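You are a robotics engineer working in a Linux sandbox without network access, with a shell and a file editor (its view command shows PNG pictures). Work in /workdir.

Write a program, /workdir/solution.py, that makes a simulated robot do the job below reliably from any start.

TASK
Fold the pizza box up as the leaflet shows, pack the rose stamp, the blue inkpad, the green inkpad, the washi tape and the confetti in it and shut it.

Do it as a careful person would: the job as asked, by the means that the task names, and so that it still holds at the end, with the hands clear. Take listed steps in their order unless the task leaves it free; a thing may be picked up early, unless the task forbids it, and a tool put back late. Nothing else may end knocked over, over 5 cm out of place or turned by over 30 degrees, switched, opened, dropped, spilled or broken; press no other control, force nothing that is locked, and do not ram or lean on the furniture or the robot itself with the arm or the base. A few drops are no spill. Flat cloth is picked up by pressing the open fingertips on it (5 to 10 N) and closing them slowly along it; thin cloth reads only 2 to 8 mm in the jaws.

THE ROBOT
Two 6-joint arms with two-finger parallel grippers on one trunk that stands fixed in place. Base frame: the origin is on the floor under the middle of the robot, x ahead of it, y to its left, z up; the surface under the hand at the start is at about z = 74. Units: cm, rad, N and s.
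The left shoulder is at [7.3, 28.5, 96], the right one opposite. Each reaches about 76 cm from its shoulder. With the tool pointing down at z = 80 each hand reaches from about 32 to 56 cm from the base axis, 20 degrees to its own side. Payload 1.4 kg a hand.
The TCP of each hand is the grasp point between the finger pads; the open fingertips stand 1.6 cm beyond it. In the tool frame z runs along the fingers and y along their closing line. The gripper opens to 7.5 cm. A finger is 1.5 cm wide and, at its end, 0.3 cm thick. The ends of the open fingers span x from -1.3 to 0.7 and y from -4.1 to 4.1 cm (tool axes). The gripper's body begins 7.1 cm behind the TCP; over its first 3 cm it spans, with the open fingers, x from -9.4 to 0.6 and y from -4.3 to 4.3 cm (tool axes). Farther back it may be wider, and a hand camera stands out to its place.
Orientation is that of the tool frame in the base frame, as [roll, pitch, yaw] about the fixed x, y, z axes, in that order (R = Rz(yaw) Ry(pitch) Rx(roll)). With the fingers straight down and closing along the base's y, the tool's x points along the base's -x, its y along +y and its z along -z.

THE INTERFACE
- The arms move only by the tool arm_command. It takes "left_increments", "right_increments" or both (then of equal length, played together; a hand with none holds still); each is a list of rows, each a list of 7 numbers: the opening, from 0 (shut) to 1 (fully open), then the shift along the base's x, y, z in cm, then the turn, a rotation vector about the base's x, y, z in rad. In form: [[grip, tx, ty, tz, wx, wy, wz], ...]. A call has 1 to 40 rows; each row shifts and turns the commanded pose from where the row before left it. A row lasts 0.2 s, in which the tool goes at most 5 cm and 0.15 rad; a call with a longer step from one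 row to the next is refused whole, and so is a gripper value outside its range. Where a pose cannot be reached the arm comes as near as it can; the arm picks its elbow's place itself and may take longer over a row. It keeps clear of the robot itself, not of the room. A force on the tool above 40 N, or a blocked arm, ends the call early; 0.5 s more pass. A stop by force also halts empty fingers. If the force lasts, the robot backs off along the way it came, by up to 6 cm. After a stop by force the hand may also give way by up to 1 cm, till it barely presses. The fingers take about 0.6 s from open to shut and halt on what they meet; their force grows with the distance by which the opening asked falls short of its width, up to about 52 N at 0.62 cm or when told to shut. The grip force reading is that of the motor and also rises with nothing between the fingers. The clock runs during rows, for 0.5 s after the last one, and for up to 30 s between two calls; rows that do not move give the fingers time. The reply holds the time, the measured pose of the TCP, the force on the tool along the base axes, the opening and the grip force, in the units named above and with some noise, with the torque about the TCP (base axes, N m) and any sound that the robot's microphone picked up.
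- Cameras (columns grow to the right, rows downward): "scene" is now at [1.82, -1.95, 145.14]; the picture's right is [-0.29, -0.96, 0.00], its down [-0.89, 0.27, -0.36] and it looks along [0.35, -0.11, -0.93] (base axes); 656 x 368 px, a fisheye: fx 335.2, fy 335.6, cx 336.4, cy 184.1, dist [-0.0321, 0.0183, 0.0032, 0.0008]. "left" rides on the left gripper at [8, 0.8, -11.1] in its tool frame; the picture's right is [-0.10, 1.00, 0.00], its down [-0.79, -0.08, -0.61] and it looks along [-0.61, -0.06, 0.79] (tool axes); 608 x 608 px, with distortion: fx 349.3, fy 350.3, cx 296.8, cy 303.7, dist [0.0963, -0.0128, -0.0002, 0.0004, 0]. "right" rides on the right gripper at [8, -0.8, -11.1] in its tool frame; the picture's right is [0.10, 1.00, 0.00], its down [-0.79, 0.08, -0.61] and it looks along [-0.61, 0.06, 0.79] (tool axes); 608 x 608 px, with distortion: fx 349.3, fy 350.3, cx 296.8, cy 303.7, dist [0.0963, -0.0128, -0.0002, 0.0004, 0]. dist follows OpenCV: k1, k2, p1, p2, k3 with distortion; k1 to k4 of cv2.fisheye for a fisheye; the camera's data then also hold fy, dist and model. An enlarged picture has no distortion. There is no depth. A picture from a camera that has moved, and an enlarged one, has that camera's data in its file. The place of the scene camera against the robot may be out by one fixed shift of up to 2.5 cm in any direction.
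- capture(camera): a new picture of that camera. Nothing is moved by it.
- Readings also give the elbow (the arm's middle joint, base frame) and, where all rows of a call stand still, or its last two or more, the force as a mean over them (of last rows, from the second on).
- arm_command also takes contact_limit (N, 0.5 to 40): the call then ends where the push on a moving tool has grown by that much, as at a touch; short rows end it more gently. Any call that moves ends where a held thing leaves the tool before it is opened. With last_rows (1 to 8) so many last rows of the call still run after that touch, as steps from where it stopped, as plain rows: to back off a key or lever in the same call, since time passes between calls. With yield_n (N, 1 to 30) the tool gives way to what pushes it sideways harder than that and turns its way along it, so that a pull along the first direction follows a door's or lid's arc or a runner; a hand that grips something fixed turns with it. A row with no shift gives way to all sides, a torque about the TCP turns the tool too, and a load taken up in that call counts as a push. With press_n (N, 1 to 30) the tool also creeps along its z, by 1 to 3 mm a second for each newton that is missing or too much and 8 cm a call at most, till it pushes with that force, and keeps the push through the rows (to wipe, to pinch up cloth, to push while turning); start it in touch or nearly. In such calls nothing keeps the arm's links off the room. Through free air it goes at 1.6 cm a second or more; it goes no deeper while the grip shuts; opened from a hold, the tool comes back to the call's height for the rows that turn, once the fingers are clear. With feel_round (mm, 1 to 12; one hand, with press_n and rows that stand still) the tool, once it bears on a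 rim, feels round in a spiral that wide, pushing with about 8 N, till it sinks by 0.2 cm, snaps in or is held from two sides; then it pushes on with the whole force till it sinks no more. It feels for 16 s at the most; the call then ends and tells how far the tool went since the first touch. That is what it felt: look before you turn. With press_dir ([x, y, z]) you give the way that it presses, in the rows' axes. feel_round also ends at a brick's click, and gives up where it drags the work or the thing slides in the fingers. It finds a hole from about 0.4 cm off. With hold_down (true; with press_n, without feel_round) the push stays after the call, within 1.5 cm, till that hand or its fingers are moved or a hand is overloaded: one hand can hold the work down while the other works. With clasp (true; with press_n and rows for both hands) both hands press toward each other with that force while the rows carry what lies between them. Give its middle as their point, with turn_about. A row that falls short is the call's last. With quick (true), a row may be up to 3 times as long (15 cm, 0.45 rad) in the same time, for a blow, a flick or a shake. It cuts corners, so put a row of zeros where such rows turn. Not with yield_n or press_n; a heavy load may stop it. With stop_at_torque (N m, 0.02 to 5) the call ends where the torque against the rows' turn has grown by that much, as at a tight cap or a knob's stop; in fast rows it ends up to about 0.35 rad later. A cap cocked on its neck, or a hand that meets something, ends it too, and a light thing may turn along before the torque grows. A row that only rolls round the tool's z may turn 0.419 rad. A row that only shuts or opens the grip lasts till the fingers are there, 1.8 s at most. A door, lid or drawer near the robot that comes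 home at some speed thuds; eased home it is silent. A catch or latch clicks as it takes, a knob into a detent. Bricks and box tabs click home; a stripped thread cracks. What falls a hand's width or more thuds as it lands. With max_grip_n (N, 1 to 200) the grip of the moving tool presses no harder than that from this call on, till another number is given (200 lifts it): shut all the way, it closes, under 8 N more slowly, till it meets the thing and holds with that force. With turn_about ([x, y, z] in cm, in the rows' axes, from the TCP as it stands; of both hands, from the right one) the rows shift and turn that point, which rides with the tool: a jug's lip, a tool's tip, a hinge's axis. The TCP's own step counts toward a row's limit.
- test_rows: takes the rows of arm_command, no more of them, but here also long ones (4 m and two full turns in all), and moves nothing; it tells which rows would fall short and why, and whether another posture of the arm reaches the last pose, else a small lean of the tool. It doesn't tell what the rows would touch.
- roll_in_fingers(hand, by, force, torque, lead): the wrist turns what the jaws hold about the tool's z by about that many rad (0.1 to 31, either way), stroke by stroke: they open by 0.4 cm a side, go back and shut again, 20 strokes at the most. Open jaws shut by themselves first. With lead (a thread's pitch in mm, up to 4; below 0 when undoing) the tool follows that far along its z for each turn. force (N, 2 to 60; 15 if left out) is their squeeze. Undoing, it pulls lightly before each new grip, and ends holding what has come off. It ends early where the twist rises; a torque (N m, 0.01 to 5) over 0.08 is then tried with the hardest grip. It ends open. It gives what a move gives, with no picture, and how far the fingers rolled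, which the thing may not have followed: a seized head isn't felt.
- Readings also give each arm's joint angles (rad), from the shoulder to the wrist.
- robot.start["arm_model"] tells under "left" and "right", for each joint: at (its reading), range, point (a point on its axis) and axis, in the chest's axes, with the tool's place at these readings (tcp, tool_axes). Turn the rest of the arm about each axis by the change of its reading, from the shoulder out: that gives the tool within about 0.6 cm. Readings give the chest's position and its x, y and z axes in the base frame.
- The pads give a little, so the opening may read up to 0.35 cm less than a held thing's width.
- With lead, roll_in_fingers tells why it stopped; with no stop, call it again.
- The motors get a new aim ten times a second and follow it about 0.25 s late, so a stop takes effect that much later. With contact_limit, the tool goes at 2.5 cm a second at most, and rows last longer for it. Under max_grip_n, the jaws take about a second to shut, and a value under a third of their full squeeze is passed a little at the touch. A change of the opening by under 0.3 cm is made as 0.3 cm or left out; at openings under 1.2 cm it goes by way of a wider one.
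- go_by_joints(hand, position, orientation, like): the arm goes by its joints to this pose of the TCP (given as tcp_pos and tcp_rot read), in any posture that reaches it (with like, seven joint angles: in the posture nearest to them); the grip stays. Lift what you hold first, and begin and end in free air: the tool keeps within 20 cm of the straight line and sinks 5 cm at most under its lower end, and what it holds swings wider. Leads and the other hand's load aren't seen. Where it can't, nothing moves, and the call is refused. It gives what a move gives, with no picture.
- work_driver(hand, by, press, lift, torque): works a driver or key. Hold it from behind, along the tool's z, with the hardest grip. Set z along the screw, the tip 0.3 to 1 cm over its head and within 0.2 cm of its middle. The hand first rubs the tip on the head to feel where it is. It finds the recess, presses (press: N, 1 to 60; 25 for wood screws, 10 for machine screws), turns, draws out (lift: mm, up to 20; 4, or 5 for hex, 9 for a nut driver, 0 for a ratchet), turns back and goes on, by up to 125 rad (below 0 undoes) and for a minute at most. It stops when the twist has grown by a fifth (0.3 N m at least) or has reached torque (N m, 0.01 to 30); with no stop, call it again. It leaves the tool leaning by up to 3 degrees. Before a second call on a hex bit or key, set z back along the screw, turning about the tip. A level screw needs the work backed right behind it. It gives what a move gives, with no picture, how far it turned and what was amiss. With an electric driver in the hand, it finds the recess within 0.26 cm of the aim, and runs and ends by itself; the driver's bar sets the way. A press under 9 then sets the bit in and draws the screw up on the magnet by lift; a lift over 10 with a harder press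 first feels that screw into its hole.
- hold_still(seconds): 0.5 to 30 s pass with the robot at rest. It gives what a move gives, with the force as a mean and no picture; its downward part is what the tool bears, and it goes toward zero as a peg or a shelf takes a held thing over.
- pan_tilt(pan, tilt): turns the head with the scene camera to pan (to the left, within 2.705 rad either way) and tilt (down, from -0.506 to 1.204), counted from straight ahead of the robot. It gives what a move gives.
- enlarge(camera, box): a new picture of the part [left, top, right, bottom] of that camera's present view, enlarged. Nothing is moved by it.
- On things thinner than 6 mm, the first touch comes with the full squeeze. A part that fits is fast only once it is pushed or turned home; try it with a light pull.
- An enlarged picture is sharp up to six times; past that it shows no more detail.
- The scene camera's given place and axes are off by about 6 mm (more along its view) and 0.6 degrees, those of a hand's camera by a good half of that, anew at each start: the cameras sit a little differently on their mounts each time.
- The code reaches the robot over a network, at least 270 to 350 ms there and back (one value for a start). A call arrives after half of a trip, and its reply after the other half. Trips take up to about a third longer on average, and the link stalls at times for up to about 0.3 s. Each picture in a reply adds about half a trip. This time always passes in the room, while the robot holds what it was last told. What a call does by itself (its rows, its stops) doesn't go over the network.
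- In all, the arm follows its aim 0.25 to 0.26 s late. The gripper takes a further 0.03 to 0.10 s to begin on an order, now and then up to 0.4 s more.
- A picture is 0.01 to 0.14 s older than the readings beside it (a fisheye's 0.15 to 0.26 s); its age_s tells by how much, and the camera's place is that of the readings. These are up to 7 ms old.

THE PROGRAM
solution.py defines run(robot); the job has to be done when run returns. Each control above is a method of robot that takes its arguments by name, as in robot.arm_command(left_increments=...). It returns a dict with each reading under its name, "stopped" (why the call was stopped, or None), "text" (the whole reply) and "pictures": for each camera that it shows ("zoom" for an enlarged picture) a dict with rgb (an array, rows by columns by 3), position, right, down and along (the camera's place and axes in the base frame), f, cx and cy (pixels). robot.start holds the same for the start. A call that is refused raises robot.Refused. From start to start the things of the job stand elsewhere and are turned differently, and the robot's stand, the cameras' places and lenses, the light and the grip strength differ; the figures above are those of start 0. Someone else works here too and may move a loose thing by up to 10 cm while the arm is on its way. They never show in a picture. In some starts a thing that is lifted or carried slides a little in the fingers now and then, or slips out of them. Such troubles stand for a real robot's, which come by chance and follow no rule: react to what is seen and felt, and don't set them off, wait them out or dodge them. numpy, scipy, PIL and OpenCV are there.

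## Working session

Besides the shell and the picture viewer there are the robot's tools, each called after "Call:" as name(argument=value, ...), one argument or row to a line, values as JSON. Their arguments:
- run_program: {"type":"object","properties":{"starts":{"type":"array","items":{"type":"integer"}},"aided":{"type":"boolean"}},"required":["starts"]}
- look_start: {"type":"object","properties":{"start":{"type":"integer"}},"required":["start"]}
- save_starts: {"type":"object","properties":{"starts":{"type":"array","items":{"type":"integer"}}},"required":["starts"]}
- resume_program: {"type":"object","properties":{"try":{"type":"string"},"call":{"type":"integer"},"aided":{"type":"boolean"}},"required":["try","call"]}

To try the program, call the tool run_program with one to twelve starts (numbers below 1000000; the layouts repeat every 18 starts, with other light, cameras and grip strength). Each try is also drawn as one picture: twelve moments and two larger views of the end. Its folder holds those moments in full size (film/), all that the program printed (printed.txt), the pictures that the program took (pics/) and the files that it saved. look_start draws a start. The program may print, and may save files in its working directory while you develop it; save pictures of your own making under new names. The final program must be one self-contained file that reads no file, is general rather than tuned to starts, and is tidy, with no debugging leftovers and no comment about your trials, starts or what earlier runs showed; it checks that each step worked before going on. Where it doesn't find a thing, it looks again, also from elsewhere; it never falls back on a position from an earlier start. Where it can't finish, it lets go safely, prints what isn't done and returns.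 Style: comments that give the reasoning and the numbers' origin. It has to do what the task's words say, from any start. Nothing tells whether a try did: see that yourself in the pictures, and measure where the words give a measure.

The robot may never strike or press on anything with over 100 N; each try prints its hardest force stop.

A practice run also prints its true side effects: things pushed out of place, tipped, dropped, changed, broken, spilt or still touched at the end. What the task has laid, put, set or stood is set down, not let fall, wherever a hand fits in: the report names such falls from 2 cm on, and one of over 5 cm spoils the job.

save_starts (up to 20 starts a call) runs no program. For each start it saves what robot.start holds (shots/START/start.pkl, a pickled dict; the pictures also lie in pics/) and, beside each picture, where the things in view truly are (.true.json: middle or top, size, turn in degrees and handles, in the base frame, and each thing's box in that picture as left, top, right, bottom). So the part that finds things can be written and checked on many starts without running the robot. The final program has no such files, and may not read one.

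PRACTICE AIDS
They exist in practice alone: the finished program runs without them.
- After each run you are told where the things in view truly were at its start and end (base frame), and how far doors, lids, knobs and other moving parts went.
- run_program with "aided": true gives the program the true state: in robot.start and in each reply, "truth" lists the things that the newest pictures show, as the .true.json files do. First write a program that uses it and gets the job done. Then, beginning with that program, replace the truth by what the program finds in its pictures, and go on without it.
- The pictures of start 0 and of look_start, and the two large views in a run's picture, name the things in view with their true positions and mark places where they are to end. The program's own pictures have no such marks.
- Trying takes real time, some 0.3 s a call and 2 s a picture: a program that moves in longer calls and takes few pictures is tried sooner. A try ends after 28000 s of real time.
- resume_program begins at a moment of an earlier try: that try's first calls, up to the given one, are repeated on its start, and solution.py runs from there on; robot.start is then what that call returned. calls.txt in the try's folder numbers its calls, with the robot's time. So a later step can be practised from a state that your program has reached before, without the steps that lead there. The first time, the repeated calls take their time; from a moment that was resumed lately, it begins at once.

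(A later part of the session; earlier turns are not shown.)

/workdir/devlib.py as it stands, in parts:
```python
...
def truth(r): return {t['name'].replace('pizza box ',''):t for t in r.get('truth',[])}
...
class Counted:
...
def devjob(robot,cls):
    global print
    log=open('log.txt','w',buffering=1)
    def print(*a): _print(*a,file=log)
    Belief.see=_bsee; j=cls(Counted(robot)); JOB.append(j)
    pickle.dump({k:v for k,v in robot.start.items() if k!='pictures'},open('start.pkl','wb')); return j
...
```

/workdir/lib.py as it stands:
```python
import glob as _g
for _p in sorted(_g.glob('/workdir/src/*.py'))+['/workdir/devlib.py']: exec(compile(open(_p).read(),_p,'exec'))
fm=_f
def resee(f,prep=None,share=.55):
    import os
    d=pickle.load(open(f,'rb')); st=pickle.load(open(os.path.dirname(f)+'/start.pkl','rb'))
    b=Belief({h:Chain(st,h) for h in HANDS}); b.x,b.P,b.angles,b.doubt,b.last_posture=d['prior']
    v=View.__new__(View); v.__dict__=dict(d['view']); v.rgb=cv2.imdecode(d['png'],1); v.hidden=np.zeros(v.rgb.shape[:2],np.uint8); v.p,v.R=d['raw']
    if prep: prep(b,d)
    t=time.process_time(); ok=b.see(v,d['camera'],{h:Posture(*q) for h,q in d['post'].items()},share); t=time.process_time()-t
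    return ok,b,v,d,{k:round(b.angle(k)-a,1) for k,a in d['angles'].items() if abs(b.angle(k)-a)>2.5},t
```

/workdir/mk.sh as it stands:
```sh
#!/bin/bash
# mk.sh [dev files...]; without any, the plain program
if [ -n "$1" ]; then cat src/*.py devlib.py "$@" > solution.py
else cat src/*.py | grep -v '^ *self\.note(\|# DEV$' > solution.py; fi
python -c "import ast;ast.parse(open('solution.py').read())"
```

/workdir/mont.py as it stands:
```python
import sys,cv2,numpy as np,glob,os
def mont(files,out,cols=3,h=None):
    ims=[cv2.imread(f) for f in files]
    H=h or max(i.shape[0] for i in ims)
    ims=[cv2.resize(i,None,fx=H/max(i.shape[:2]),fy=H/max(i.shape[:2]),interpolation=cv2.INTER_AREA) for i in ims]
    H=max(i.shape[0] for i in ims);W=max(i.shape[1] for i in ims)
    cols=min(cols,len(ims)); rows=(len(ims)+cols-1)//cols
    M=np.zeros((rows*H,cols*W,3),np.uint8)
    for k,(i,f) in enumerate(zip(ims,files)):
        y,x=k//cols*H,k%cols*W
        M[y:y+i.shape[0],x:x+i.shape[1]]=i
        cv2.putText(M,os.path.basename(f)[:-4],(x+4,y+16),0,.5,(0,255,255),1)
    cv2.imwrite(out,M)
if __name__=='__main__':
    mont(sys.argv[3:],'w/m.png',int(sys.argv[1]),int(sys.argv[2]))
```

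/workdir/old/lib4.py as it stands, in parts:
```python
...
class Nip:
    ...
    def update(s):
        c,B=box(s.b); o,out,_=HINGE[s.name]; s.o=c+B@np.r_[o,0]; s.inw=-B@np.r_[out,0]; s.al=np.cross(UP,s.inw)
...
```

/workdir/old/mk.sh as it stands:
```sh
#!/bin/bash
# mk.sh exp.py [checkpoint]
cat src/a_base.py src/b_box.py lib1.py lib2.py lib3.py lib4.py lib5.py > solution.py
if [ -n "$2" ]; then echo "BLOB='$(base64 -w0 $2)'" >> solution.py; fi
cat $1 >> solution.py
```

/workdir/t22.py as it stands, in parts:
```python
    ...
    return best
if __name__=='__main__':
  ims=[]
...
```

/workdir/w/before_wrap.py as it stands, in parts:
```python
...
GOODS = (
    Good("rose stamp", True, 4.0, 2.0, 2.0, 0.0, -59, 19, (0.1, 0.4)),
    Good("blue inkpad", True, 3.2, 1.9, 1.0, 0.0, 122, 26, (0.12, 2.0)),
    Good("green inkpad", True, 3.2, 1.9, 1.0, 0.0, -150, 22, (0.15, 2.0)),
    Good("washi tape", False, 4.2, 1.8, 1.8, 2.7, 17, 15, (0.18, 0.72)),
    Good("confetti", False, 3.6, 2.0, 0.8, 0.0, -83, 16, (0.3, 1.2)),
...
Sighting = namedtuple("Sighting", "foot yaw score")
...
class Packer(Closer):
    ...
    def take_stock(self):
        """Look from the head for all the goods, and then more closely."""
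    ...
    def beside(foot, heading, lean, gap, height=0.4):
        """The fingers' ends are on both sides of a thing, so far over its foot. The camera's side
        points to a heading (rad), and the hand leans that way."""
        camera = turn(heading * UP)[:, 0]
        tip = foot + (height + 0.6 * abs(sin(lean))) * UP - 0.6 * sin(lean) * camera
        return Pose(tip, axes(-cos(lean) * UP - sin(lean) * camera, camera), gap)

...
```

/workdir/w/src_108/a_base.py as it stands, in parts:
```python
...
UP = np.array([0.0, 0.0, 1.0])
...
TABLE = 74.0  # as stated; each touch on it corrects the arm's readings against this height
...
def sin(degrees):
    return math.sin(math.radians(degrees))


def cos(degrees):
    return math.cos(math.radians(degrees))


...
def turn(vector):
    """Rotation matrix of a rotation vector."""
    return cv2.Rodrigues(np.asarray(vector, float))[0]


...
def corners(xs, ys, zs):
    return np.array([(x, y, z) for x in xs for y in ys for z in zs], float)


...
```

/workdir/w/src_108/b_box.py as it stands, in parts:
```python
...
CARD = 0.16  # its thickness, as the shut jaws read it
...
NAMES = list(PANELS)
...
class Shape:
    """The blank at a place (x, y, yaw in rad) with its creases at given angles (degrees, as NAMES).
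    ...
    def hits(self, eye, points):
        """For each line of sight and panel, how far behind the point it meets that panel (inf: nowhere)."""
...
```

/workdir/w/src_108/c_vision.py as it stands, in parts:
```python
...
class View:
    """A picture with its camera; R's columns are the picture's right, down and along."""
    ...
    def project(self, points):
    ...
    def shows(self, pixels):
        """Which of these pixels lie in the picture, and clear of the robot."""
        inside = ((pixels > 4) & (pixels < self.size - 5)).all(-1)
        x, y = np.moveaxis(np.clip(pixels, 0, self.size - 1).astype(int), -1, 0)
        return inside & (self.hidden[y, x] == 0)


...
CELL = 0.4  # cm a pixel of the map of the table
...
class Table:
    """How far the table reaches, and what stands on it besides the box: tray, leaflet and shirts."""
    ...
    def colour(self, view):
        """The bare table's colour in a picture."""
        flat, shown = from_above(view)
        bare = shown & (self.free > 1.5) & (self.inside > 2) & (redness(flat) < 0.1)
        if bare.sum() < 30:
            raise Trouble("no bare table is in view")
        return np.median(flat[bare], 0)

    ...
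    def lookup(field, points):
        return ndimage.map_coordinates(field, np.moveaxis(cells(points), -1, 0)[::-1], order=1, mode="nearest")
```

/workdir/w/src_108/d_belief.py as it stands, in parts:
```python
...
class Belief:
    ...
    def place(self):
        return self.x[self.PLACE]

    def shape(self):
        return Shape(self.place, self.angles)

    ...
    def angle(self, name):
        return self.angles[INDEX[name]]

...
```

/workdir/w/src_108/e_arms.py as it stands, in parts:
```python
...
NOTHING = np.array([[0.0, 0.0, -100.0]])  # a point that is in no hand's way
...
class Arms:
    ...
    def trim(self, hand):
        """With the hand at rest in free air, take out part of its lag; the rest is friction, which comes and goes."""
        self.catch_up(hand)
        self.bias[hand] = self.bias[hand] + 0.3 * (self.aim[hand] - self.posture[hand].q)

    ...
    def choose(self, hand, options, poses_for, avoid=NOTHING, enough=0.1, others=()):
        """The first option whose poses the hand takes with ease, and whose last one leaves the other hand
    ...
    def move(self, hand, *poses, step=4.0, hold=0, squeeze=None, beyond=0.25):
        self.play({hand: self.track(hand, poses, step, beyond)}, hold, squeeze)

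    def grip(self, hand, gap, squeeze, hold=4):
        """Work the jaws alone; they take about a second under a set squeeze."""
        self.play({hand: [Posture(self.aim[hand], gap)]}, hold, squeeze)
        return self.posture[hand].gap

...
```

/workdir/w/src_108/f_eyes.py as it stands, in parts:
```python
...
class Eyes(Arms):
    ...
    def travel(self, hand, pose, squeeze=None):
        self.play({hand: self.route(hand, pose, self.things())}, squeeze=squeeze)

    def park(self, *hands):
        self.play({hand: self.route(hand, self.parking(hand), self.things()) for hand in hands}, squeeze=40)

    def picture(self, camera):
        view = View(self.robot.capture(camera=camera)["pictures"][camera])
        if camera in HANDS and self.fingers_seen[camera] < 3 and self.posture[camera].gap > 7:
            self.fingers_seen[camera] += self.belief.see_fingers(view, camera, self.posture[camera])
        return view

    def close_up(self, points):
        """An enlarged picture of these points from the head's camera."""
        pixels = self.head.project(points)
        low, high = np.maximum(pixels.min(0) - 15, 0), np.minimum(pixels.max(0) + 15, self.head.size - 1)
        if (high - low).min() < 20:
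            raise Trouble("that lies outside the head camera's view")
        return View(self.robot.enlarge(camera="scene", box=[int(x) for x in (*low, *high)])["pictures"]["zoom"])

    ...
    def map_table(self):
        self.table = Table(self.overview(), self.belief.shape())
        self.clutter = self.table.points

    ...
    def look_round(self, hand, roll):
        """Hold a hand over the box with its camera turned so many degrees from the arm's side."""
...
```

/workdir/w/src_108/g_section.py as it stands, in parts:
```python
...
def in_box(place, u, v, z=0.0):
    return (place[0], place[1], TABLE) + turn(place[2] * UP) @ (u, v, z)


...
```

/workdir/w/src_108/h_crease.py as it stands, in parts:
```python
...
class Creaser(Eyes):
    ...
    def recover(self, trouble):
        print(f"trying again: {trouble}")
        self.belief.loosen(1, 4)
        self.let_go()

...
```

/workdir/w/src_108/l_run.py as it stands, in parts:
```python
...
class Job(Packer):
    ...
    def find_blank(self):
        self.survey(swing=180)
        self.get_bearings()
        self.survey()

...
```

```bash
cd /workdir && cat > x16.py <<'E'
VERBOSE=False
def flip(j,good,found,spot,total):
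    opts=[(h,l) for l in (-45,45,-35,35,-25,25) for h in found.yaw+np.radians([0,90,180,270])]
    h,l=j.choose('right',opts,lambda o:[j.beside(found.foot,*o,6.5),j.beside(found.foot,*o,6.5,7)],enough=0.03)
    j.travel('right',j.beside(found.foot,h,l,6.5,6)); j.trim('right'); j.move('right',j.beside(found.foot,h,l,6.5,0.5),step=2,hold=2); print('grip',j.grip('right',0,15,6)); j.move('right',j.beside(found.foot,h,l,0,9))
    opts=[(h2,l-np.sign(l)*t) for t in (total,total-10,total-20,total-30) for h2 in np.radians(np.arange(0,360,30))]
    h2,l2=j.choose('right',opts,lambda o:[j.beside(spot,*o,0,4),j.beside(spot,*o,0,10)],enough=0.02); print('flip',l,l2)
    j.travel('right',j.beside(spot,h2,l2,0,10),squeeze=15); j.move('right',j.beside(spot,h2,l2,0,4)); j.grip('right',7,40); j.move('right',j.beside(spot,h2,l2,7,10)); j.park('right')
@guarded
def run(robot):
    j=devjob(robot,Job); b=j.belief
    j.find_blank(); j.map_table(); j.take_stock(); j.clutter=NOTHING
    mid=in_box(b.place,0,0); TR={}
    for rep,total in enumerate((125,90)):
      for i,good in enumerate(GOODS):
        try:
            found=j.stock[good]
            if rep: t=TR[good.name]; found=Sighting(np.array([*t['centre'][:2],TABLE+CARD]),math.radians(t['yaw']),1)
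            spot=mid+np.array([(4,13,4,13,21)[i],(6,6,-4,-4,0)[i],0])
            flip(j,good,found,spot,total)
        except Trouble as t:
            print('trouble',t); j.carrying=False; j.recover(t); j.park('right')
        v=j.close_up(mid+corners((-10,28),(-18,16),(0,))); TR.update(truth(j.reply))
        print(good.name,{k:v for k,v in TR.get(good.name,{}).items() if k!='box'})
      cv2.imwrite(f'drop{rep}.jpg',v.rgb[:,:,::-1])
      j.look_round('right',0); cv2.imwrite(f'hand{rep}.jpg',j.picture('right').rgb[:,:,::-1]); j.park('right')
E
./mk.sh x16.py
```

```text
(no output)
```

Call:
run_program(
  starts=[126],
  aided=true,
)

```text
start 126: the program ran to its end; ended at 346 s after 139 calls; force stops 0; side effects: blue inkpad was let fall 4 cm into its place; green inkpad was let fall 4 cm into its place; washi tape was let fall 3 cm into its place; picture: runs/110_start126/film.png
truly, at the start (base frame, cm): pizza box middle [31.7, 3.2, 74.1], turned -16.0 degrees; rose stamp middle [39.5, -20.6, 75.4], turned -85.0 degrees; pizza box inside top [31.8, 3.3, 74.2], turned -16.0 degrees; blue inkpad middle [46.7, -20.4, 75.3], turned -94.0 degrees; green inkpad middle [46.7, -27.6, 75.3], turned -86.0 degrees; washi tape middle [39.5, -27.7, 75.3], turned -90.0 degrees; confetti middle [32.3, -24.0, 75.4], turned -90.0 degrees; pizza box front wall middle [29.0, -6.1, 74.1], turned to -0.0 degrees (shut 90.0, open 0.0); pizza box wall top middle [28.2, -8.8, 74.1], turned to -0.0 degrees (shut 90.0, open 0.0); pizza box left front ear middle [18.8, -3.1, 74.1], turned to -0.0 degrees (shut 90.0, open 0.0); pizza box left side middle [21.4, 6.2, 74.1], turned to -0.0 degrees (shut 90.0, open 0.0); pizza box inner wall middle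 [27.5, -11.5, 74.1], turned to -0.0 degrees (shut 90.0, open 0.0); gift goods tray middle [39.5, -24.0, 74.6], turned -90.0 degrees; pizza box right front ear middle [39.3, -9.1, 74.1], turned to -0.0 degrees (shut 90.0, open 0.0); pizza box right side middle [42.0, 0.2, 74.1], turned to -0.0 degrees (shut 90.0, open 0.0); pizza box back wall middle [34.4, 12.4, 74.1], turned to -0.0 degrees (shut 90.0, open 0.0)
truly, at the end (base frame, cm): pizza box middle [31.7, 3.4, 74.1], turned -16.0 degrees; rose stamp middle [36.1, 8.3, 75.2], turned 31.0 degrees; pizza box inside top [31.7, 3.5, 74.2], turned -16.0 degrees; blue inkpad middle [45.1, 9.5, 75.8], turned 105.0 degrees; green inkpad middle [36.6, -1.1, 75.2], turned 120.0 degrees; washi tape middle [45.2, -1.0, 76.2], turned -62.0 degrees; confetti middle [50.1, 2.3, 75.0], turned 74.0 degrees; folded cream t-shirt middle [51.2, -55.5, 77.1], turned -89.0 degrees; pizza box left lid wing middle [27.8, 24.5, 74.1], turned to 0.2 degrees (shut 90.0, open 0.0); pizza box lid flap middle [39.5, 29.9, 74.1], turned to 0.0 degrees (shut 90.0, open 0.0); folded cream t-shirt middle [51.5, -55.1, 75.0], turned -91.0 degrees; gift goods tray middle [39.7, -23.7, 74.6], turned -89.0 degrees; pizza box lid middle [37.0, 21.5, 74.1], turned to -0.0 degrees (shut 90.0, open 0.0); pizza box left back ear middle [24.1, 15.6, 74.1], turned to 0.1 degrees (shut 90.0, open 0.0)
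truly, parts that move: pizza box front wall turns from 90 (shut) to 0 (open) degrees: -0 at the start, -0.1 to 0.2 on the way, 0.1 at the end; pizza box wall top turns from 90 (shut) to 0 (open) degrees: -0 at the start, -0 to -0 on the way, -0 at the end; pizza box left front ear turns from 90 (shut) to 0 (open) degrees: -0 at the start, -0 to 0.3 on the way, 0.3 at the end; pizza box left side turns from 90 (shut) to 0 (open) degrees: -0 at the start, -0 to -0 on the way, 0 at the end; pizza box inner wall turns from 90 (shut) to 0 (open) degrees: -0 at the start, -0 to -0 on the way, -0 at the end; pizza box right front ear turns from 90 (shut) to 0 (open) degrees: -0 at the start, -0 to 0.1 on the way, 0 at the end; pizza box right side turns from 90 (shut) to 0 (open) degrees: -0 at the start, -0 to 0.2 on the way, -0 at the end; pizza box back wall turns from 90 (shut) to 0 (open) degrees: -0 at the start, -0 to 0.2 on the way, 0 at the end
```

```bash
cd /workdir && R=$(ls -d runs/*_start126 | tail -1); cat $R/log.txt | cut -c1-300 | tail -40; python mont.py 2 700 $R/drop0.jpg $R/hand0.jpg $R/drop1.jpg $R/hand1.jpg
```

```text
0/0 RESYNC left [0 0 0 0 0 0] [0 0 0 0 0 0] True |  [31.7 3.2 -16] z74.1
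0/0 RESYNC right [0 0 0 0 0 0] [0 0 0 0 0 0] True |  [31.7 3.2 -16] z74.1
51/31 stock [rose  [39.5 -20.9] 0.94] [blue  [46.5 -20.7] 0.88] [green [46.5 -27.8] 0.91] [washi [39.4 -28] 0.81] [confe [32.1 -24.2] 0.94] |  [31.7 3.2 -16] z74.1
grip 3.98
flip 45 -60
rose stamp {'name': 'rose stamp', 'centre': [35.5, 10.1, 76.2], 'size': [4.0, 4.0, 2.0], 'yaw': -149.0, 'tilt': 90, 'foot_top_z': [74.2, 78.2]}
grip 3.16
flip 45 -50
blue inkpad {'name': 'blue inkpad', 'centre': [43.2, 12.1, 75.2], 'size': [3.2, 3.2, 1.9], 'yaw': -149.0, 'tilt': 0, 'foot_top_z': [74.2, 76.2]}
grip 3.16
flip 45 -60
green inkpad {'name': 'green inkpad', 'centre': [35.5, 0.3, 75.8], 'size': [3.2, 3.2, 1.9], 'yaw': -57.0, 'tilt': 90, 'foot_top_z': [74.2, 77.4]}
grip 4.13
flip -45 60
washi tape {'name': 'washi tape', 'centre': [46.2, -1.2, 76.1], 'size': [4.2, 4.2, 1.8], 'yaw': -120.0, 'tilt': 90, 'foot_top_z': [74.0, 78.2]}
grip 3.47
flip 45 -60
confetti {'name': 'confetti', 'centre': [53.1, 1.4, 75.8], 'size': [3.6, 3.6, 2.0], 'yaw': -39.0, 'tilt': 85, 'foot_top_z': [73.5, 78.1]}
grip 3.98
flip 45 -45
rose stamp {'name': 'rose stamp', 'centre': [36.1, 8.3, 75.3], 'size': [4.0, 4.0, 2.0], 'yaw': 31.0, 'tilt': 0, 'foot_top_z': [74.3, 76.3]}
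grip 3.16
flip 45 -45
blue inkpad {'name': 'blue inkpad', 'centre': [45.1, 9.5, 75.8], 'size': [3.2, 3.2, 1.9], 'yaw': 141.0, 'tilt': 90, 'foot_top_z': [74.2, 77.5]}
grip 3.35
flip 45 -45
green inkpad {'name': 'green inkpad', 'centre': [36.7, -1.1, 75.2], 'size': [3.2, 3.2, 1.9], 'yaw': 120.0, 'tilt': 0, 'foot_top_z': [74.2, 76.1]}
grip 1.76
flip 45 -45
washi tape {'name': 'washi tape', 'centre': [45.2, -1.0, 76.2], 'size': [4.2, 4.2, 1.8], 'yaw': -62.0, 'tilt': 98, 'foot_top_z': [73.5, 78.9]}
grip 1.95
flip 45 -45
330/134 RESYNC right [-2.9 10.83 -38.07 20.85 2.9 -3.84] [-2.3 3.14 -7.35 5.68 -2.73 -1.77] False |  [31.7 3.4 -16] z74.1
confetti {'name': 'confetti', 'centre': [50.1, 2.3, 75.0], 'size': [3.6, 3.6, 2.0], 'yaw': 74.0, 'tilt': 180, 'foot_top_z': [74.0, 76.0]}
```

View /workdir/w/m.png

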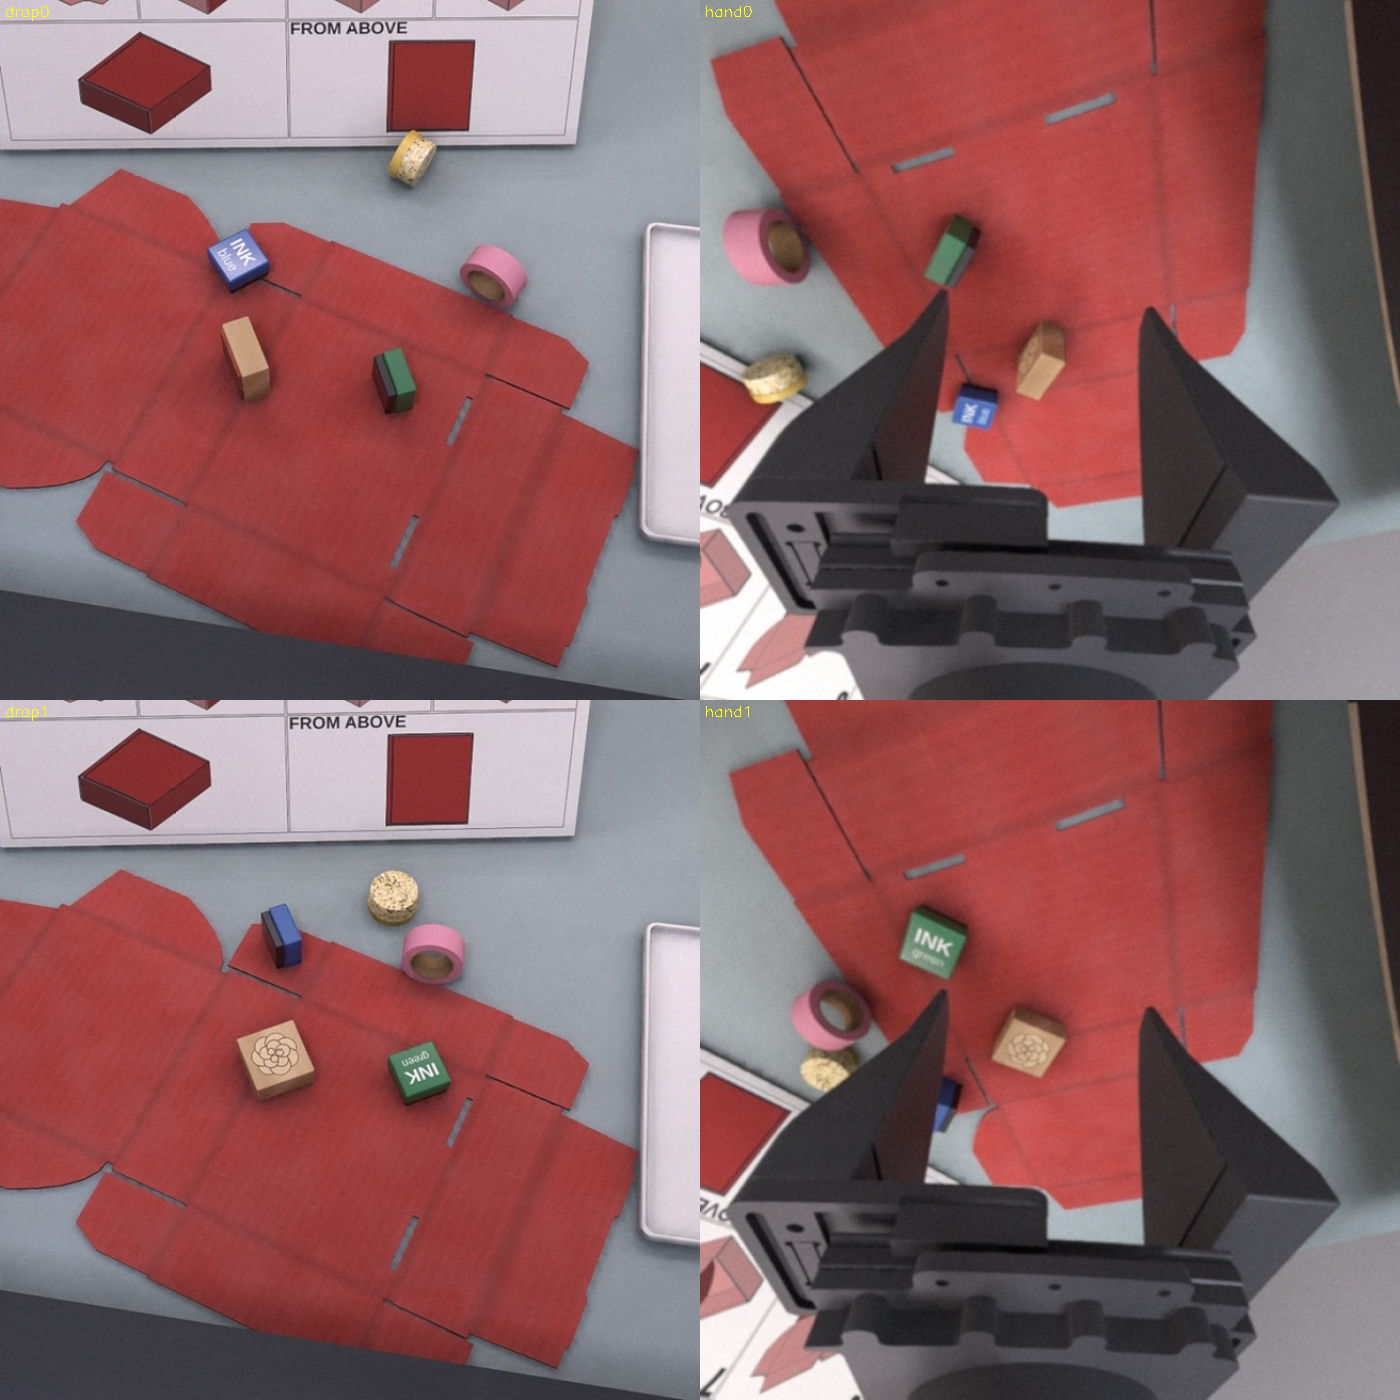

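```bash
cd /workdir && ls runs/110_start126/pics | grep png | tr '\n' ' '; grep -n "def hover" -A22 src/*.py; grep -n "def land" -A22 src/*.py; grep -n "stock\|good_points\|footprint\|GOODS" src/[a-j]*.py src/l*.py; grep -n "def camera" -A22 src/d_belief.py; cat runs/110_start126/pics/$(ls runs/110_start126/pics | grep zoom.json | tail -1)
```

```text
000_left.png 000_right.png 000_scene.png 005_scene.png 006_zoom.png 007_scene.png 009_left.png 012_left.png 015_left.png 019_right.png 022_right.png 024_right.png 030_scene.png 031_zoom.png 032_scene.png 033_scene.png 035_zoom.png 036_scene.png 037_zoom.png 051_zoom.png 066_zoom.png 079_zoom.png 092_zoom.png 104_zoom.png 107_right.png 120_zoom.png 132_zoom.png 144_zoom.png 156_zoom.png 168_zoom.png 171_right.png src/h_crease.py:24:    def hover(self, hand, pose_now, squeeze=40):
src/h_crease.py-25-        """Go to a pose that depends on the box's place, and look; again if that showed it elsewhere."""
src/h_crease.py-26-        for _ in range(3):
src/h_crease.py-27-            self.travel(hand, pose_now(), squeeze)
src/h_crease.py-28-            self.look(hand)
src/h_crease.py-29-            if np.linalg.norm(pose_now().tip - self.pose(hand).tip) < 1.5:
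src/h_crease.py-30-                return
src/h_crease.py-31-        raise Trouble(f"the {hand} hand doesn't get over its work")
src/h_crease.py-32-
src/h_crease.py-33-    def land(self, hand, pose):
src/h_crease.py-34-        """Come down gently on the card or table, learn its height from the touch, then press in full."""
src/h_crease.py-35-        share = 4 / np.linalg.norm(pose.force)
src/h_crease.py-36-        self.move(hand, raised(pose, 1.2), step=2)
src/h_crease.py-37-        # In free air, a push that is asked for would take the hand aside as well as down.
src/h_crease.py-38-        self.move(hand, raised(pose, 0.1), pose._replace(force=share * pose.force, moment=share * pose.moment),
src/h_crease.py-39-                  step=0.45, hold=1)
src/h_crease.py-40-        tip = self.pose(hand).tip
src/h_crease.py-41-        self.note("touch", tip - pose.tip)
src/h_crease.py-42-        if abs(tip[2] - pose.tip[2]) > 0.9:
src/h_crease.py-43-            raise Trouble(f"the {hand} hand met no surface where it should have")
src/h_crease.py-44-        self.belief.touch(hand, self.posture[hand].q, tip, pose.tip[2])
src/h_crease.py-45-        self.move(hand, pose, hold=1)
src/h_crease.py-46-
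src/h_crease.py:33:    def land(self, hand, pose):
src/h_crease.py-34-        """Come down gently on the card or table, learn its height from the touch, then press in full."""
src/h_crease.py-35-        share = 4 / np.linalg.norm(pose.force)
src/h_crease.py-36-        self.move(hand, raised(pose, 1.2), step=2)
src/h_crease.py-37-        # In free air, a push that is asked for would take the hand aside as well as down.
src/h_crease.py-38-        self.move(hand, raised(pose, 0.1), pose._replace(force=share * pose.force, moment=share * pose.moment),
src/h_crease.py-39-                  step=0.45, hold=1)
src/h_crease.py-40-        tip = self.pose(hand).tip
src/h_crease.py-41-        self.note("touch", tip - pose.tip)
src/h_crease.py-42-        if abs(tip[2] - pose.tip[2]) > 0.9:
src/h_crease.py-43-            raise Trouble(f"the {hand} hand met no surface where it should have")
src/h_crease.py-44-        self.belief.touch(hand, self.posture[hand].q, tip, pose.tip[2])
src/h_crease.py-45-        self.move(hand, pose, hold=1)
src/h_crease.py-46-
src/h_crease.py-47-    def take_off(self, hand, pose, height=7.0):
src/h_crease.py-48-        """Ease off a pressing pose before rising, so that nothing is dragged along."""
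src/h_crease.py-49-        self.move(hand, raised(pose, 0.6), raised(pose, height), step=3)
src/h_crease.py-50-
src/h_crease.py-51-    def misfit(self, places, best):
src/h_crease.py-52-        """How badly the box, as it is now folded, would lie at each of these places (x, y, yaw).
src/h_crease.py-53-
src/h_crease.py-54-        By the arms' joint ranges, both hands take all their poses with its middle near the best
src/h_crease.py-55-        point and the lid straight to the left. But its low parts, and the finger that has yet to get at the
src/a_base.py:30:TRAY_FLOOR, TRAY_RIM, GOODS_TOP = 0.4, 1.2, 2.4  # heights over the table
src/c_vision.py:255:                heights = np.where(distance_to(~part)[3 * rows, 3 * columns] < 2, TRAY_RIM, GOODS_TOP)
src/j_lid.py:15:    NEAR_GOODS = (38.5, 6)  # the right hand reaches all over the box's bottom only up to y = 12
src/j_lid.py:63:            self.settle(*self.NEAR_GOODS)
src/l_run.py:33:                self.settle(*self.NEAR_GOODS)
127:    def camera(self, view, camera, postures):
128-        """Put a view's camera where it is believed to be and mark what the robot hides in it.
129-
130-        Returns a function that places the camera for any state, and the matrix by which errors
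131-        of the state show as a shift and turn of the box in this picture."""
132-        middle = np.array([*self.place[:2], TABLE])
133-        H = np.zeros((6, len(self.x)))
134-        H[[0, 1, 5], self.PLACE] = 1
135-        if camera == "scene":
136-            mount, p0, R0, frame = self.SCENE, view.p, view.R, np.eye(3)
137-
138-            def put(x):
139-                view.p, view.R = p0 + x[mount[:3]], turn(x[mount[3:]]) @ R0
140-        else:
141-            q, chain, joints, mount = postures[camera].q, self.chains[camera], self.JOINTS[camera], self.MOUNT[camera]
142-            self.arrive(camera, q)
143-            terms = self.terms(camera, q)
144-            tip, frame, points, dirs = chain.forward(q)
145-            p0, R0 = frame.T @ (view.p - tip), frame.T @ view.R
146-            H[:, joints] = -np.vstack([np.cross(dirs, middle - points).T, dirs.T])[:, :, None] * terms
147-
148-            def put(x):
149-                tip, R, _, _ = chain.forward(q + dots(terms, x[joints]))
{"position": [3.02, 1.14, 145.86], "right": [0.1476, -0.989, 0.0], "down": [-0.8817, -0.1316, -0.4531], "along": [0.4481, 0.0669, -0.8915], "f": 1105.6, "cx": 305.1, "cy": 311.5, "age_s": 0.171}
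```

```bash
cd /workdir && cat > src/k_goods.py <<'E'
# ---------------------------------------------------------------- the goods

# Sizes as pictures show them: width, depth, height, how far down its colour reaches, and the hole of a ring.
# Its colour is a direction from white (degrees, give or take) and a range of distances in the plane
# of log(red / green) and log(blue / green), with the table's colour taken as grey.
Good = namedtuple("Good", "name square width depth height coloured hole hue give strength base fallen",
                  defaults=(None, False))
GOODS = (
    Good("rose stamp", True, 4.0, 4.0, 2.0, 2.0, 0.0, -59, 19, (0.1, 0.4), "red"),
    Good("blue inkpad", True, 3.2, 3.2, 1.9, 1.0, 0.0, 122, 26, (0.12, 2.0), "black"),
    Good("green inkpad", True, 3.2, 3.2, 1.9, 1.0, 0.0, -150, 22, (0.15, 2.0), "black"),
    Good("washi tape", False, 4.2, 4.2, 1.8, 1.8, 2.7, 17, 15, (0.18, 0.72)),
    Good("confetti", False, 3.6, 3.6, 2.0, 0.8, 0.0, -83, 16, (0.3, 1.2), "glitter"),
)
WHITE = 0.08  # log(red / green) of white, for the table is a little bluish

# How one of the goods lies: in which of its forms, the middle of its underside, and its turn (rad).
Sighting = namedtuple("Sighting", "form foot yaw score")


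def fallen_forms(good):
    """One of the goods on its head and on its side. A red base is as the card to the eye, so it counts as a hole."""
    good = good._replace(fallen=True, **{"give": 22, "strength": (0.15, 1.2)} if good.base == "glitter" else {})
    return [good._replace(coloured=good.height, hole=good.width - 0.5 if good.base == "red" else good.hole),
            good._replace(square=True, depth=good.height, height=good.width, coloured=good.width, hole=0.0)]


def footprint(form, yaw, grown=0.0):
    """Points round one of the goods, from its middle, were it so much wider."""
    angles = np.arange(24) * math.pi / 12
    ring = np.c_[np.cos(angles), np.sin(angles), np.zeros(24)]
    if form.square:
        ring /= np.abs(ring).max(1, keepdims=True)
    return ring * (form.width + grown, form.depth + grown, 0) / 2 @ turn(yaw * UP).T


def good_points(found):
    """Points on the top and round the waist of one of the goods."""
    ring = found.foot + footprint(found.form, found.yaw)
    top = np.vstack([ring, (ring[::3] + found.foot) / 2, found.foot]) + found.form.height * UP
    return np.vstack([top, ring + found.form.height / 2 * UP])


def likeness(form, tone):
    """From 0 to 1, how much these colours, as shares of the table's, are that of one of the goods."""
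    red, green, blue = np.moveaxis(np.log(tone + 0.02), -1, 0)
    tint = (red - green - WHITE + 1j * (blue - green)) * np.exp(-1j * math.radians(form.hue))
    low, high = form.strength
    margin = np.minimum.reduce(((form.give - np.abs(np.angle(tint, deg=True))) / 6,
                                (np.abs(tint) - low) / 0.05, (high - np.abs(tint)) / 0.08))
    if form.fallen and form.base == "black":  # darker than any shade on the table, and not red like the card's
        margin = np.maximum(margin, np.minimum((0.48 - tone[..., 1]) / 0.1, (0.55 - (red - green)) / 0.15))
    return np.clip(0.5 + margin, 0, 1)


def find_good(form, view, table, shape, middle, reach, cell, taken):
    """Look for one of the goods within some reach of a point on the level on which it may stand,
    but not at the places that others have taken.

    The picture is laid flat on the level of its top. The best place is where its outline, with the
    sides that this camera sees, holds most of its colour and has least of it round about."""
    steps = np.arange(-reach - 4, reach + 4.01, cell)
    top = np.asarray(middle) + form.height * UP
    grid = top + corners(steps, steps, (0,))
    pixels = view.project(grid).reshape(len(steps), -1, 2)
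    open_to_view = (shape.hits(view.p, grid).min(1) > -0.3) & (table.lookup(table.inside, grid) > 1)
    shown = view.shows(pixels) & open_to_view.reshape(len(steps), -1)
    flat = cv2.remap(cv2.GaussianBlur(view.rgb, (0, 0), 0.8), pixels.astype(np.float32), None, cv2.INTER_LINEAR)
    like = (likeness(form, flat / table.colour(view)) * shown).astype(np.float32)
    vacant = (cKDTree(taken[:, :2]).query(grid[:, :2])[0] > 2.2).reshape(len(steps), -1)
    half = int(4 / cell)

    def stencil(points):
        rays = points - view.p
        level = (view.p + rays * (top[2] - view.p[2]) / rays[:, 2:] - top)[:, 1::-1] / cell + half
        hull = cv2.convexHull(np.round(8 * level + 3.5).astype(np.int32))
        return cv2.resize(cv2.fillConvexPoly(np.zeros((16 * half + 8,) * 2, np.float32), hull, 1), (2 * half + 1,) * 2,
                          interpolation=cv2.INTER_AREA)

    def prism(yaw, grown):
        ring = top + footprint(form, yaw, grown)
        return stencil(np.vstack([ring, ring - form.coloured * UP]))

    def mean_in(mask):
        """What is hidden counts for nothing, but a glimpse can't stand for the whole."""
        seen = cv2.filter2D(shown.astype(np.float32), -1, mask, borderType=cv2.BORDER_CONSTANT)
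        return cv2.filter2D(like, -1, mask, borderType=cv2.BORDER_CONSTANT) / np.maximum(seen, 0.7 * mask.sum())

    best = Sighting(form, None, 0.0, -np.inf)
    for yaw in np.radians(np.arange(0, 90 if form.depth == form.width else 180, 30 * cell)) if form.square else [0.0]:
        body = prism(yaw, 0) - (stencil(top + footprint(form, yaw, form.hole - form.width)) if form.hole else 0)
        score = ((mean_in(body) - mean_in(prism(yaw, 1.4) - body)) * vacant)[half:-half, half:-half]
        row, column = np.unravel_index(score.argmax(), score.shape)
        if score.max() > best.score:
            foot = middle + np.array([steps[half + row], steps[half + column], 0])
            best = Sighting(form, foot, yaw, float(score.max()))
    return best


E
sed -n '/^class Packer/,$p' w/src_108/k_goods.py >> src/k_goods.py
cat > t_fall.py <<'E'
from lib import *
import json
def load(f):
    d=json.load(open(f[:-4]+'.json')); d['rgb']=cv2.imread(f)[:,:,::-1].copy(); return View(d)
def shp(place,**a):
    ang=np.zeros(len(NAMES)); 
    for k,v in a.items(): ang[NAMES.index(k)]=v
    return Shape((place[0],place[1],math.radians(place[2])),ang)
OPENBOX=dict(sideL=89,sideR=89,earFL=89,earFR=89,earBL=89,earBR=89,front=89,top=84,inner=95,back=29,wingL=90,wingR=90,flap=43)
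def scan(pic,table,shape,goods=GOODS,mid=(45,0),reach=25,zoom=None,taken=NOTHING,truth={}):
    v=load(pic); z=load(zoom) if zoom else v
    for g in goods:
        out=[]
        for form in [g]+fallen_forms(g):
            r=find_good(form,v,table,shape,np.array([*mid,TABLE+.2]),reach,CELL,taken)
            f=find_good(form,z,table,shape,r.foot,1.2,.1,taken)
            out.append(f'{r.score:.2f}/{f.score:.2f} {fm(np.round(f.foot[:2],1))} {math.degrees(f.yaw):.0f}')
        print(' ',g.name[:6],' | '.join(out),' T',truth.get(g.name[:4],''))
if __name__=='__main__':
    print(NAMES)
    P='runs/110_start126/pics/'; s=shp((31.7,3.2,-16)); t=Table(load(P+'033_scene.png'),s)
    T0={'rose':(35.5,10.1,-149,'side'),'blue':(43.2,12.1,-149,'up'),'gree':(35.5,.3,-57,'side'),'wash':(46.2,-1.2,-120,'side'),'conf':(53.1,1.4,-39,'side')}
    T1={'rose':(36.1,8.3,31,'up'),'blue':(45.1,9.5,141,'side'),'gree':(36.7,-1.1,120,'up'),'wash':(45.2,-1,-62,'side'),'conf':(50.1,2.3,74,'head')}
    for p,T in (('104_zoom',T0),('107_right',T0),('168_zoom',T1),('171_right',T1)): print(p); scan(P+p+'.png',t,s,truth=T,reach=16,mid=(43,3))
    P='runs/108_start128/pics/'; s=shp((39.1,7.5,-1),**OPENBOX); t=Table(load(P+'767_scene.png'),s)
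    print('128 blue 44.9 5.2 16'); scan(P+'767_scene.png',t,s,zoom=P+'768_zoom.png',reach=42)
    P='runs/108_start133/pics/'; s=shp((39,5.3,-4),**OPENBOX); t=Table(load(P+'870_scene.png'),s)
    print('133'); scan(P+'870_scene.png',t,s,zoom=P+'871_zoom.png',reach=42)
E
time python t_fall.py
```

```text
['bottom', 'front', 'top', 'inner', 'back', 'lid', 'flap', 'sideL', 'earBL', 'earFL', 'wingL', 'sideR', 'earBR', 'earFR', 'wingR']
104_zoom
  rose s 0.36/0.38 [36.5 11.2] 15 | 0.29/0.26 [37.7 10.8] 30 | 0.46/0.57 [35.6 11.3] 24  T (35.5, 10.1, -149, 'side')
  blue i 0.61/0.67 [43.3 13.4] 36 | 0.65/0.71 [43.3 13.3] 39 | 0.60/0.64 [42.9 13.1] 129  T (43.2, 12.1, -149, 'up')
  green  0.33/0.36 [36.1 0.9] 0 | 0.49/0.53 [35.8 1.5] 84 | 0.62/0.70 [35.4 1.4] 18  T (35.5, 0.3, -57, 'side')
  washi  0.35/0.37 [44.3 -4.2] 0 | 0.35/0.37 [44.3 -4.2] 0 | 0.54/0.58 [43.9 -4.2] 60  T (46.2, -1.2, -120, 'side')
  confet 0.34/0.35 [53.3 2.7] 0 | 0.69/0.67 [53.5 2.4] 0 | 0.65/0.66 [52.8 2.4] 162  T (53.1, 1.4, -39, 'side')
107_right
  rose s 0.30/0.32 [35.1 12.3] 66 | 0.24/0.29 [45.7 -3.6] 87 | 0.38/0.42 [34.8 11.8] 33  T (35.5, 10.1, -149, 'side')
  blue i 0.71/0.82 [42.5 14.4] 45 | 0.72/0.75 [42.6 14.5] 45 | 0.64/0.69 [42 13.8] 135  T (43.2, 12.1, -149, 'up')
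  green  0.41/0.44 [35.8 2.7] 30 | 0.39/0.42 [46.8 4.6] 87 | 0.45/0.54 [35.3 1.9] 30  T (35.5, 0.3, -57, 'side')
  washi  0.32/0.34 [44.8 -3] 0 | 0.32/0.34 [44.8 -3] 0 | 0.50/0.51 [44 -3] 51  T (46.2, -1.2, -120, 'side')
  confet 0.44/0.45 [35.9 13.2] 0 | 0.62/0.68 [36 13.7] 0 | 0.61/0.72 [35.2 12.3] 39  T (53.1, 1.4, -39, 'side')
168_zoom
  rose s 0.73/0.79 [36.2 9.5] 27 | 0.42/0.48 [39.1 10.7] 18 | 0.75/0.86 [35.8 9.4] 117  T (36.1, 8.3, 31, 'up')
  blue i 0.40/0.43 [46.3 10.4] 12 | 0.47/0.49 [45.9 10.5] 75 | 0.63/0.70 [45.3 10.5] 27  T (45.1, 9.5, 141, 'side')
  green  0.68/0.76 [36.6 -0] 24 | 0.72/0.80 [36.6 -0.1] 30 | 0.75/0.74 [36.2 -0] 111  T (36.7, -1.1, 120, 'up')
  washi  0.32/0.41 [45.6 -0] 0 | 0.32/0.41 [45.6 -0] 0 | 0.51/0.54 [45 -0] 93  T (45.2, -1, -62, 'side')
  confet 0.38/0.40 [49.3 3.3] 0 | 0.85/0.92 [49.9 3.3] 0 | 0.74/0.80 [49.3 3.3] 93  T (50.1, 2.3, 74, 'head')
171_right
  rose s 0.14/0.19 [35.5 10.3] 33 | 0.26/0.39 [35.4 10.2] 33 | 0.14/0.15 [44.4 1.4] 33  T (36.1, 8.3, 31, 'up')
  blue i 0.28/0.30 [44.8 12.2] 87 | 0.31/0.32 [45.2 12.5] 87 | 0.51/0.49 [44.7 11.9] 42  T (45.1, 9.5, 141, 'side')
  green  0.75/0.86 [36.5 0.7] 36 | 0.66/0.78 [36.5 0.7] 33 | 0.64/0.85 [36.3 0.6] 126  T (36.7, -1.1, 120, 'up')
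  washi  0.34/0.35 [45.7 1.5] 0 | 0.34/0.35 [45.7 1.5] 0 | 0.42/0.48 [44.9 1.2] 105  T (45.2, -1, -62, 'side')
  confet 0.27/0.28 [48.7 4.6] 0 | 0.62/0.65 [35.9 10.6] 0 | 0.73/0.79 [35.3 9.7] 123  T (50.1, 2.3, 74, 'head')
128 blue 44.9 5.2 16
  rose s 0.67/0.74 [40.3 9.6] 3 | 0.47/0.51 [43.5 9.9] 9 | 0.72/0.85 [39.9 9.5] 87  T 
  blue i 0.00/0.00 [1.8 -43.2] 0 | 0.84/0.90 [46.3 4.7] 15 | 0.80/0.88 [45.7 4.6] 105  T 
  green  0.82/0.90 [58.1 -18.2] 3 | 0.84/0.90 [46.3 4.7] 15 | 0.86/0.84 [57.8 -18.1] 93  T 
  washi  0.59/0.80 [51 -18.2] 0 | 0.59/0.80 [51 -18.2] 0 | 0.41/0.43 [50.1 -17.9] 66  T 
  confet 0.80/0.94 [43.8 -14.5] 0 | 0.79/0.91 [44 -14.6] 0 | 0.79/0.80 [43.5 -14.4] 69  T 
133
  rose s 0.71/0.75 [40.1 8.9] 0 | 0.48/0.50 [43.5 9.1] 6 | 0.79/0.85 [39.9 8.9] 87  T 
  blue i 0.69/0.75 [35.3 7] 87 | 0.72/0.72 [35.8 7.1] 84 | 0.74/0.78 [35.2 7] 90  T 
  green  0.12/0.22 [39.7 3] 6 | 0.27/0.44 [40.6 3.8] 87 | 0.35/0.49 [40.2 3.9] 147  T 
  washi  0.55/0.70 [40.9 3.6] 0 | 0.55/0.70 [40.9 3.6] 0 | 0.42/0.00 [60.2 -42.8] 0  T 
  confet 0.72/0.94 [46.9 -10.2] 0 | 0.85/0.90 [47.2 -10.3] 0 | 0.76/0.80 [46.6 -10.1] 78  T 
real	0m24.569s
user	0m28.480s
sys	0m0.176s
```

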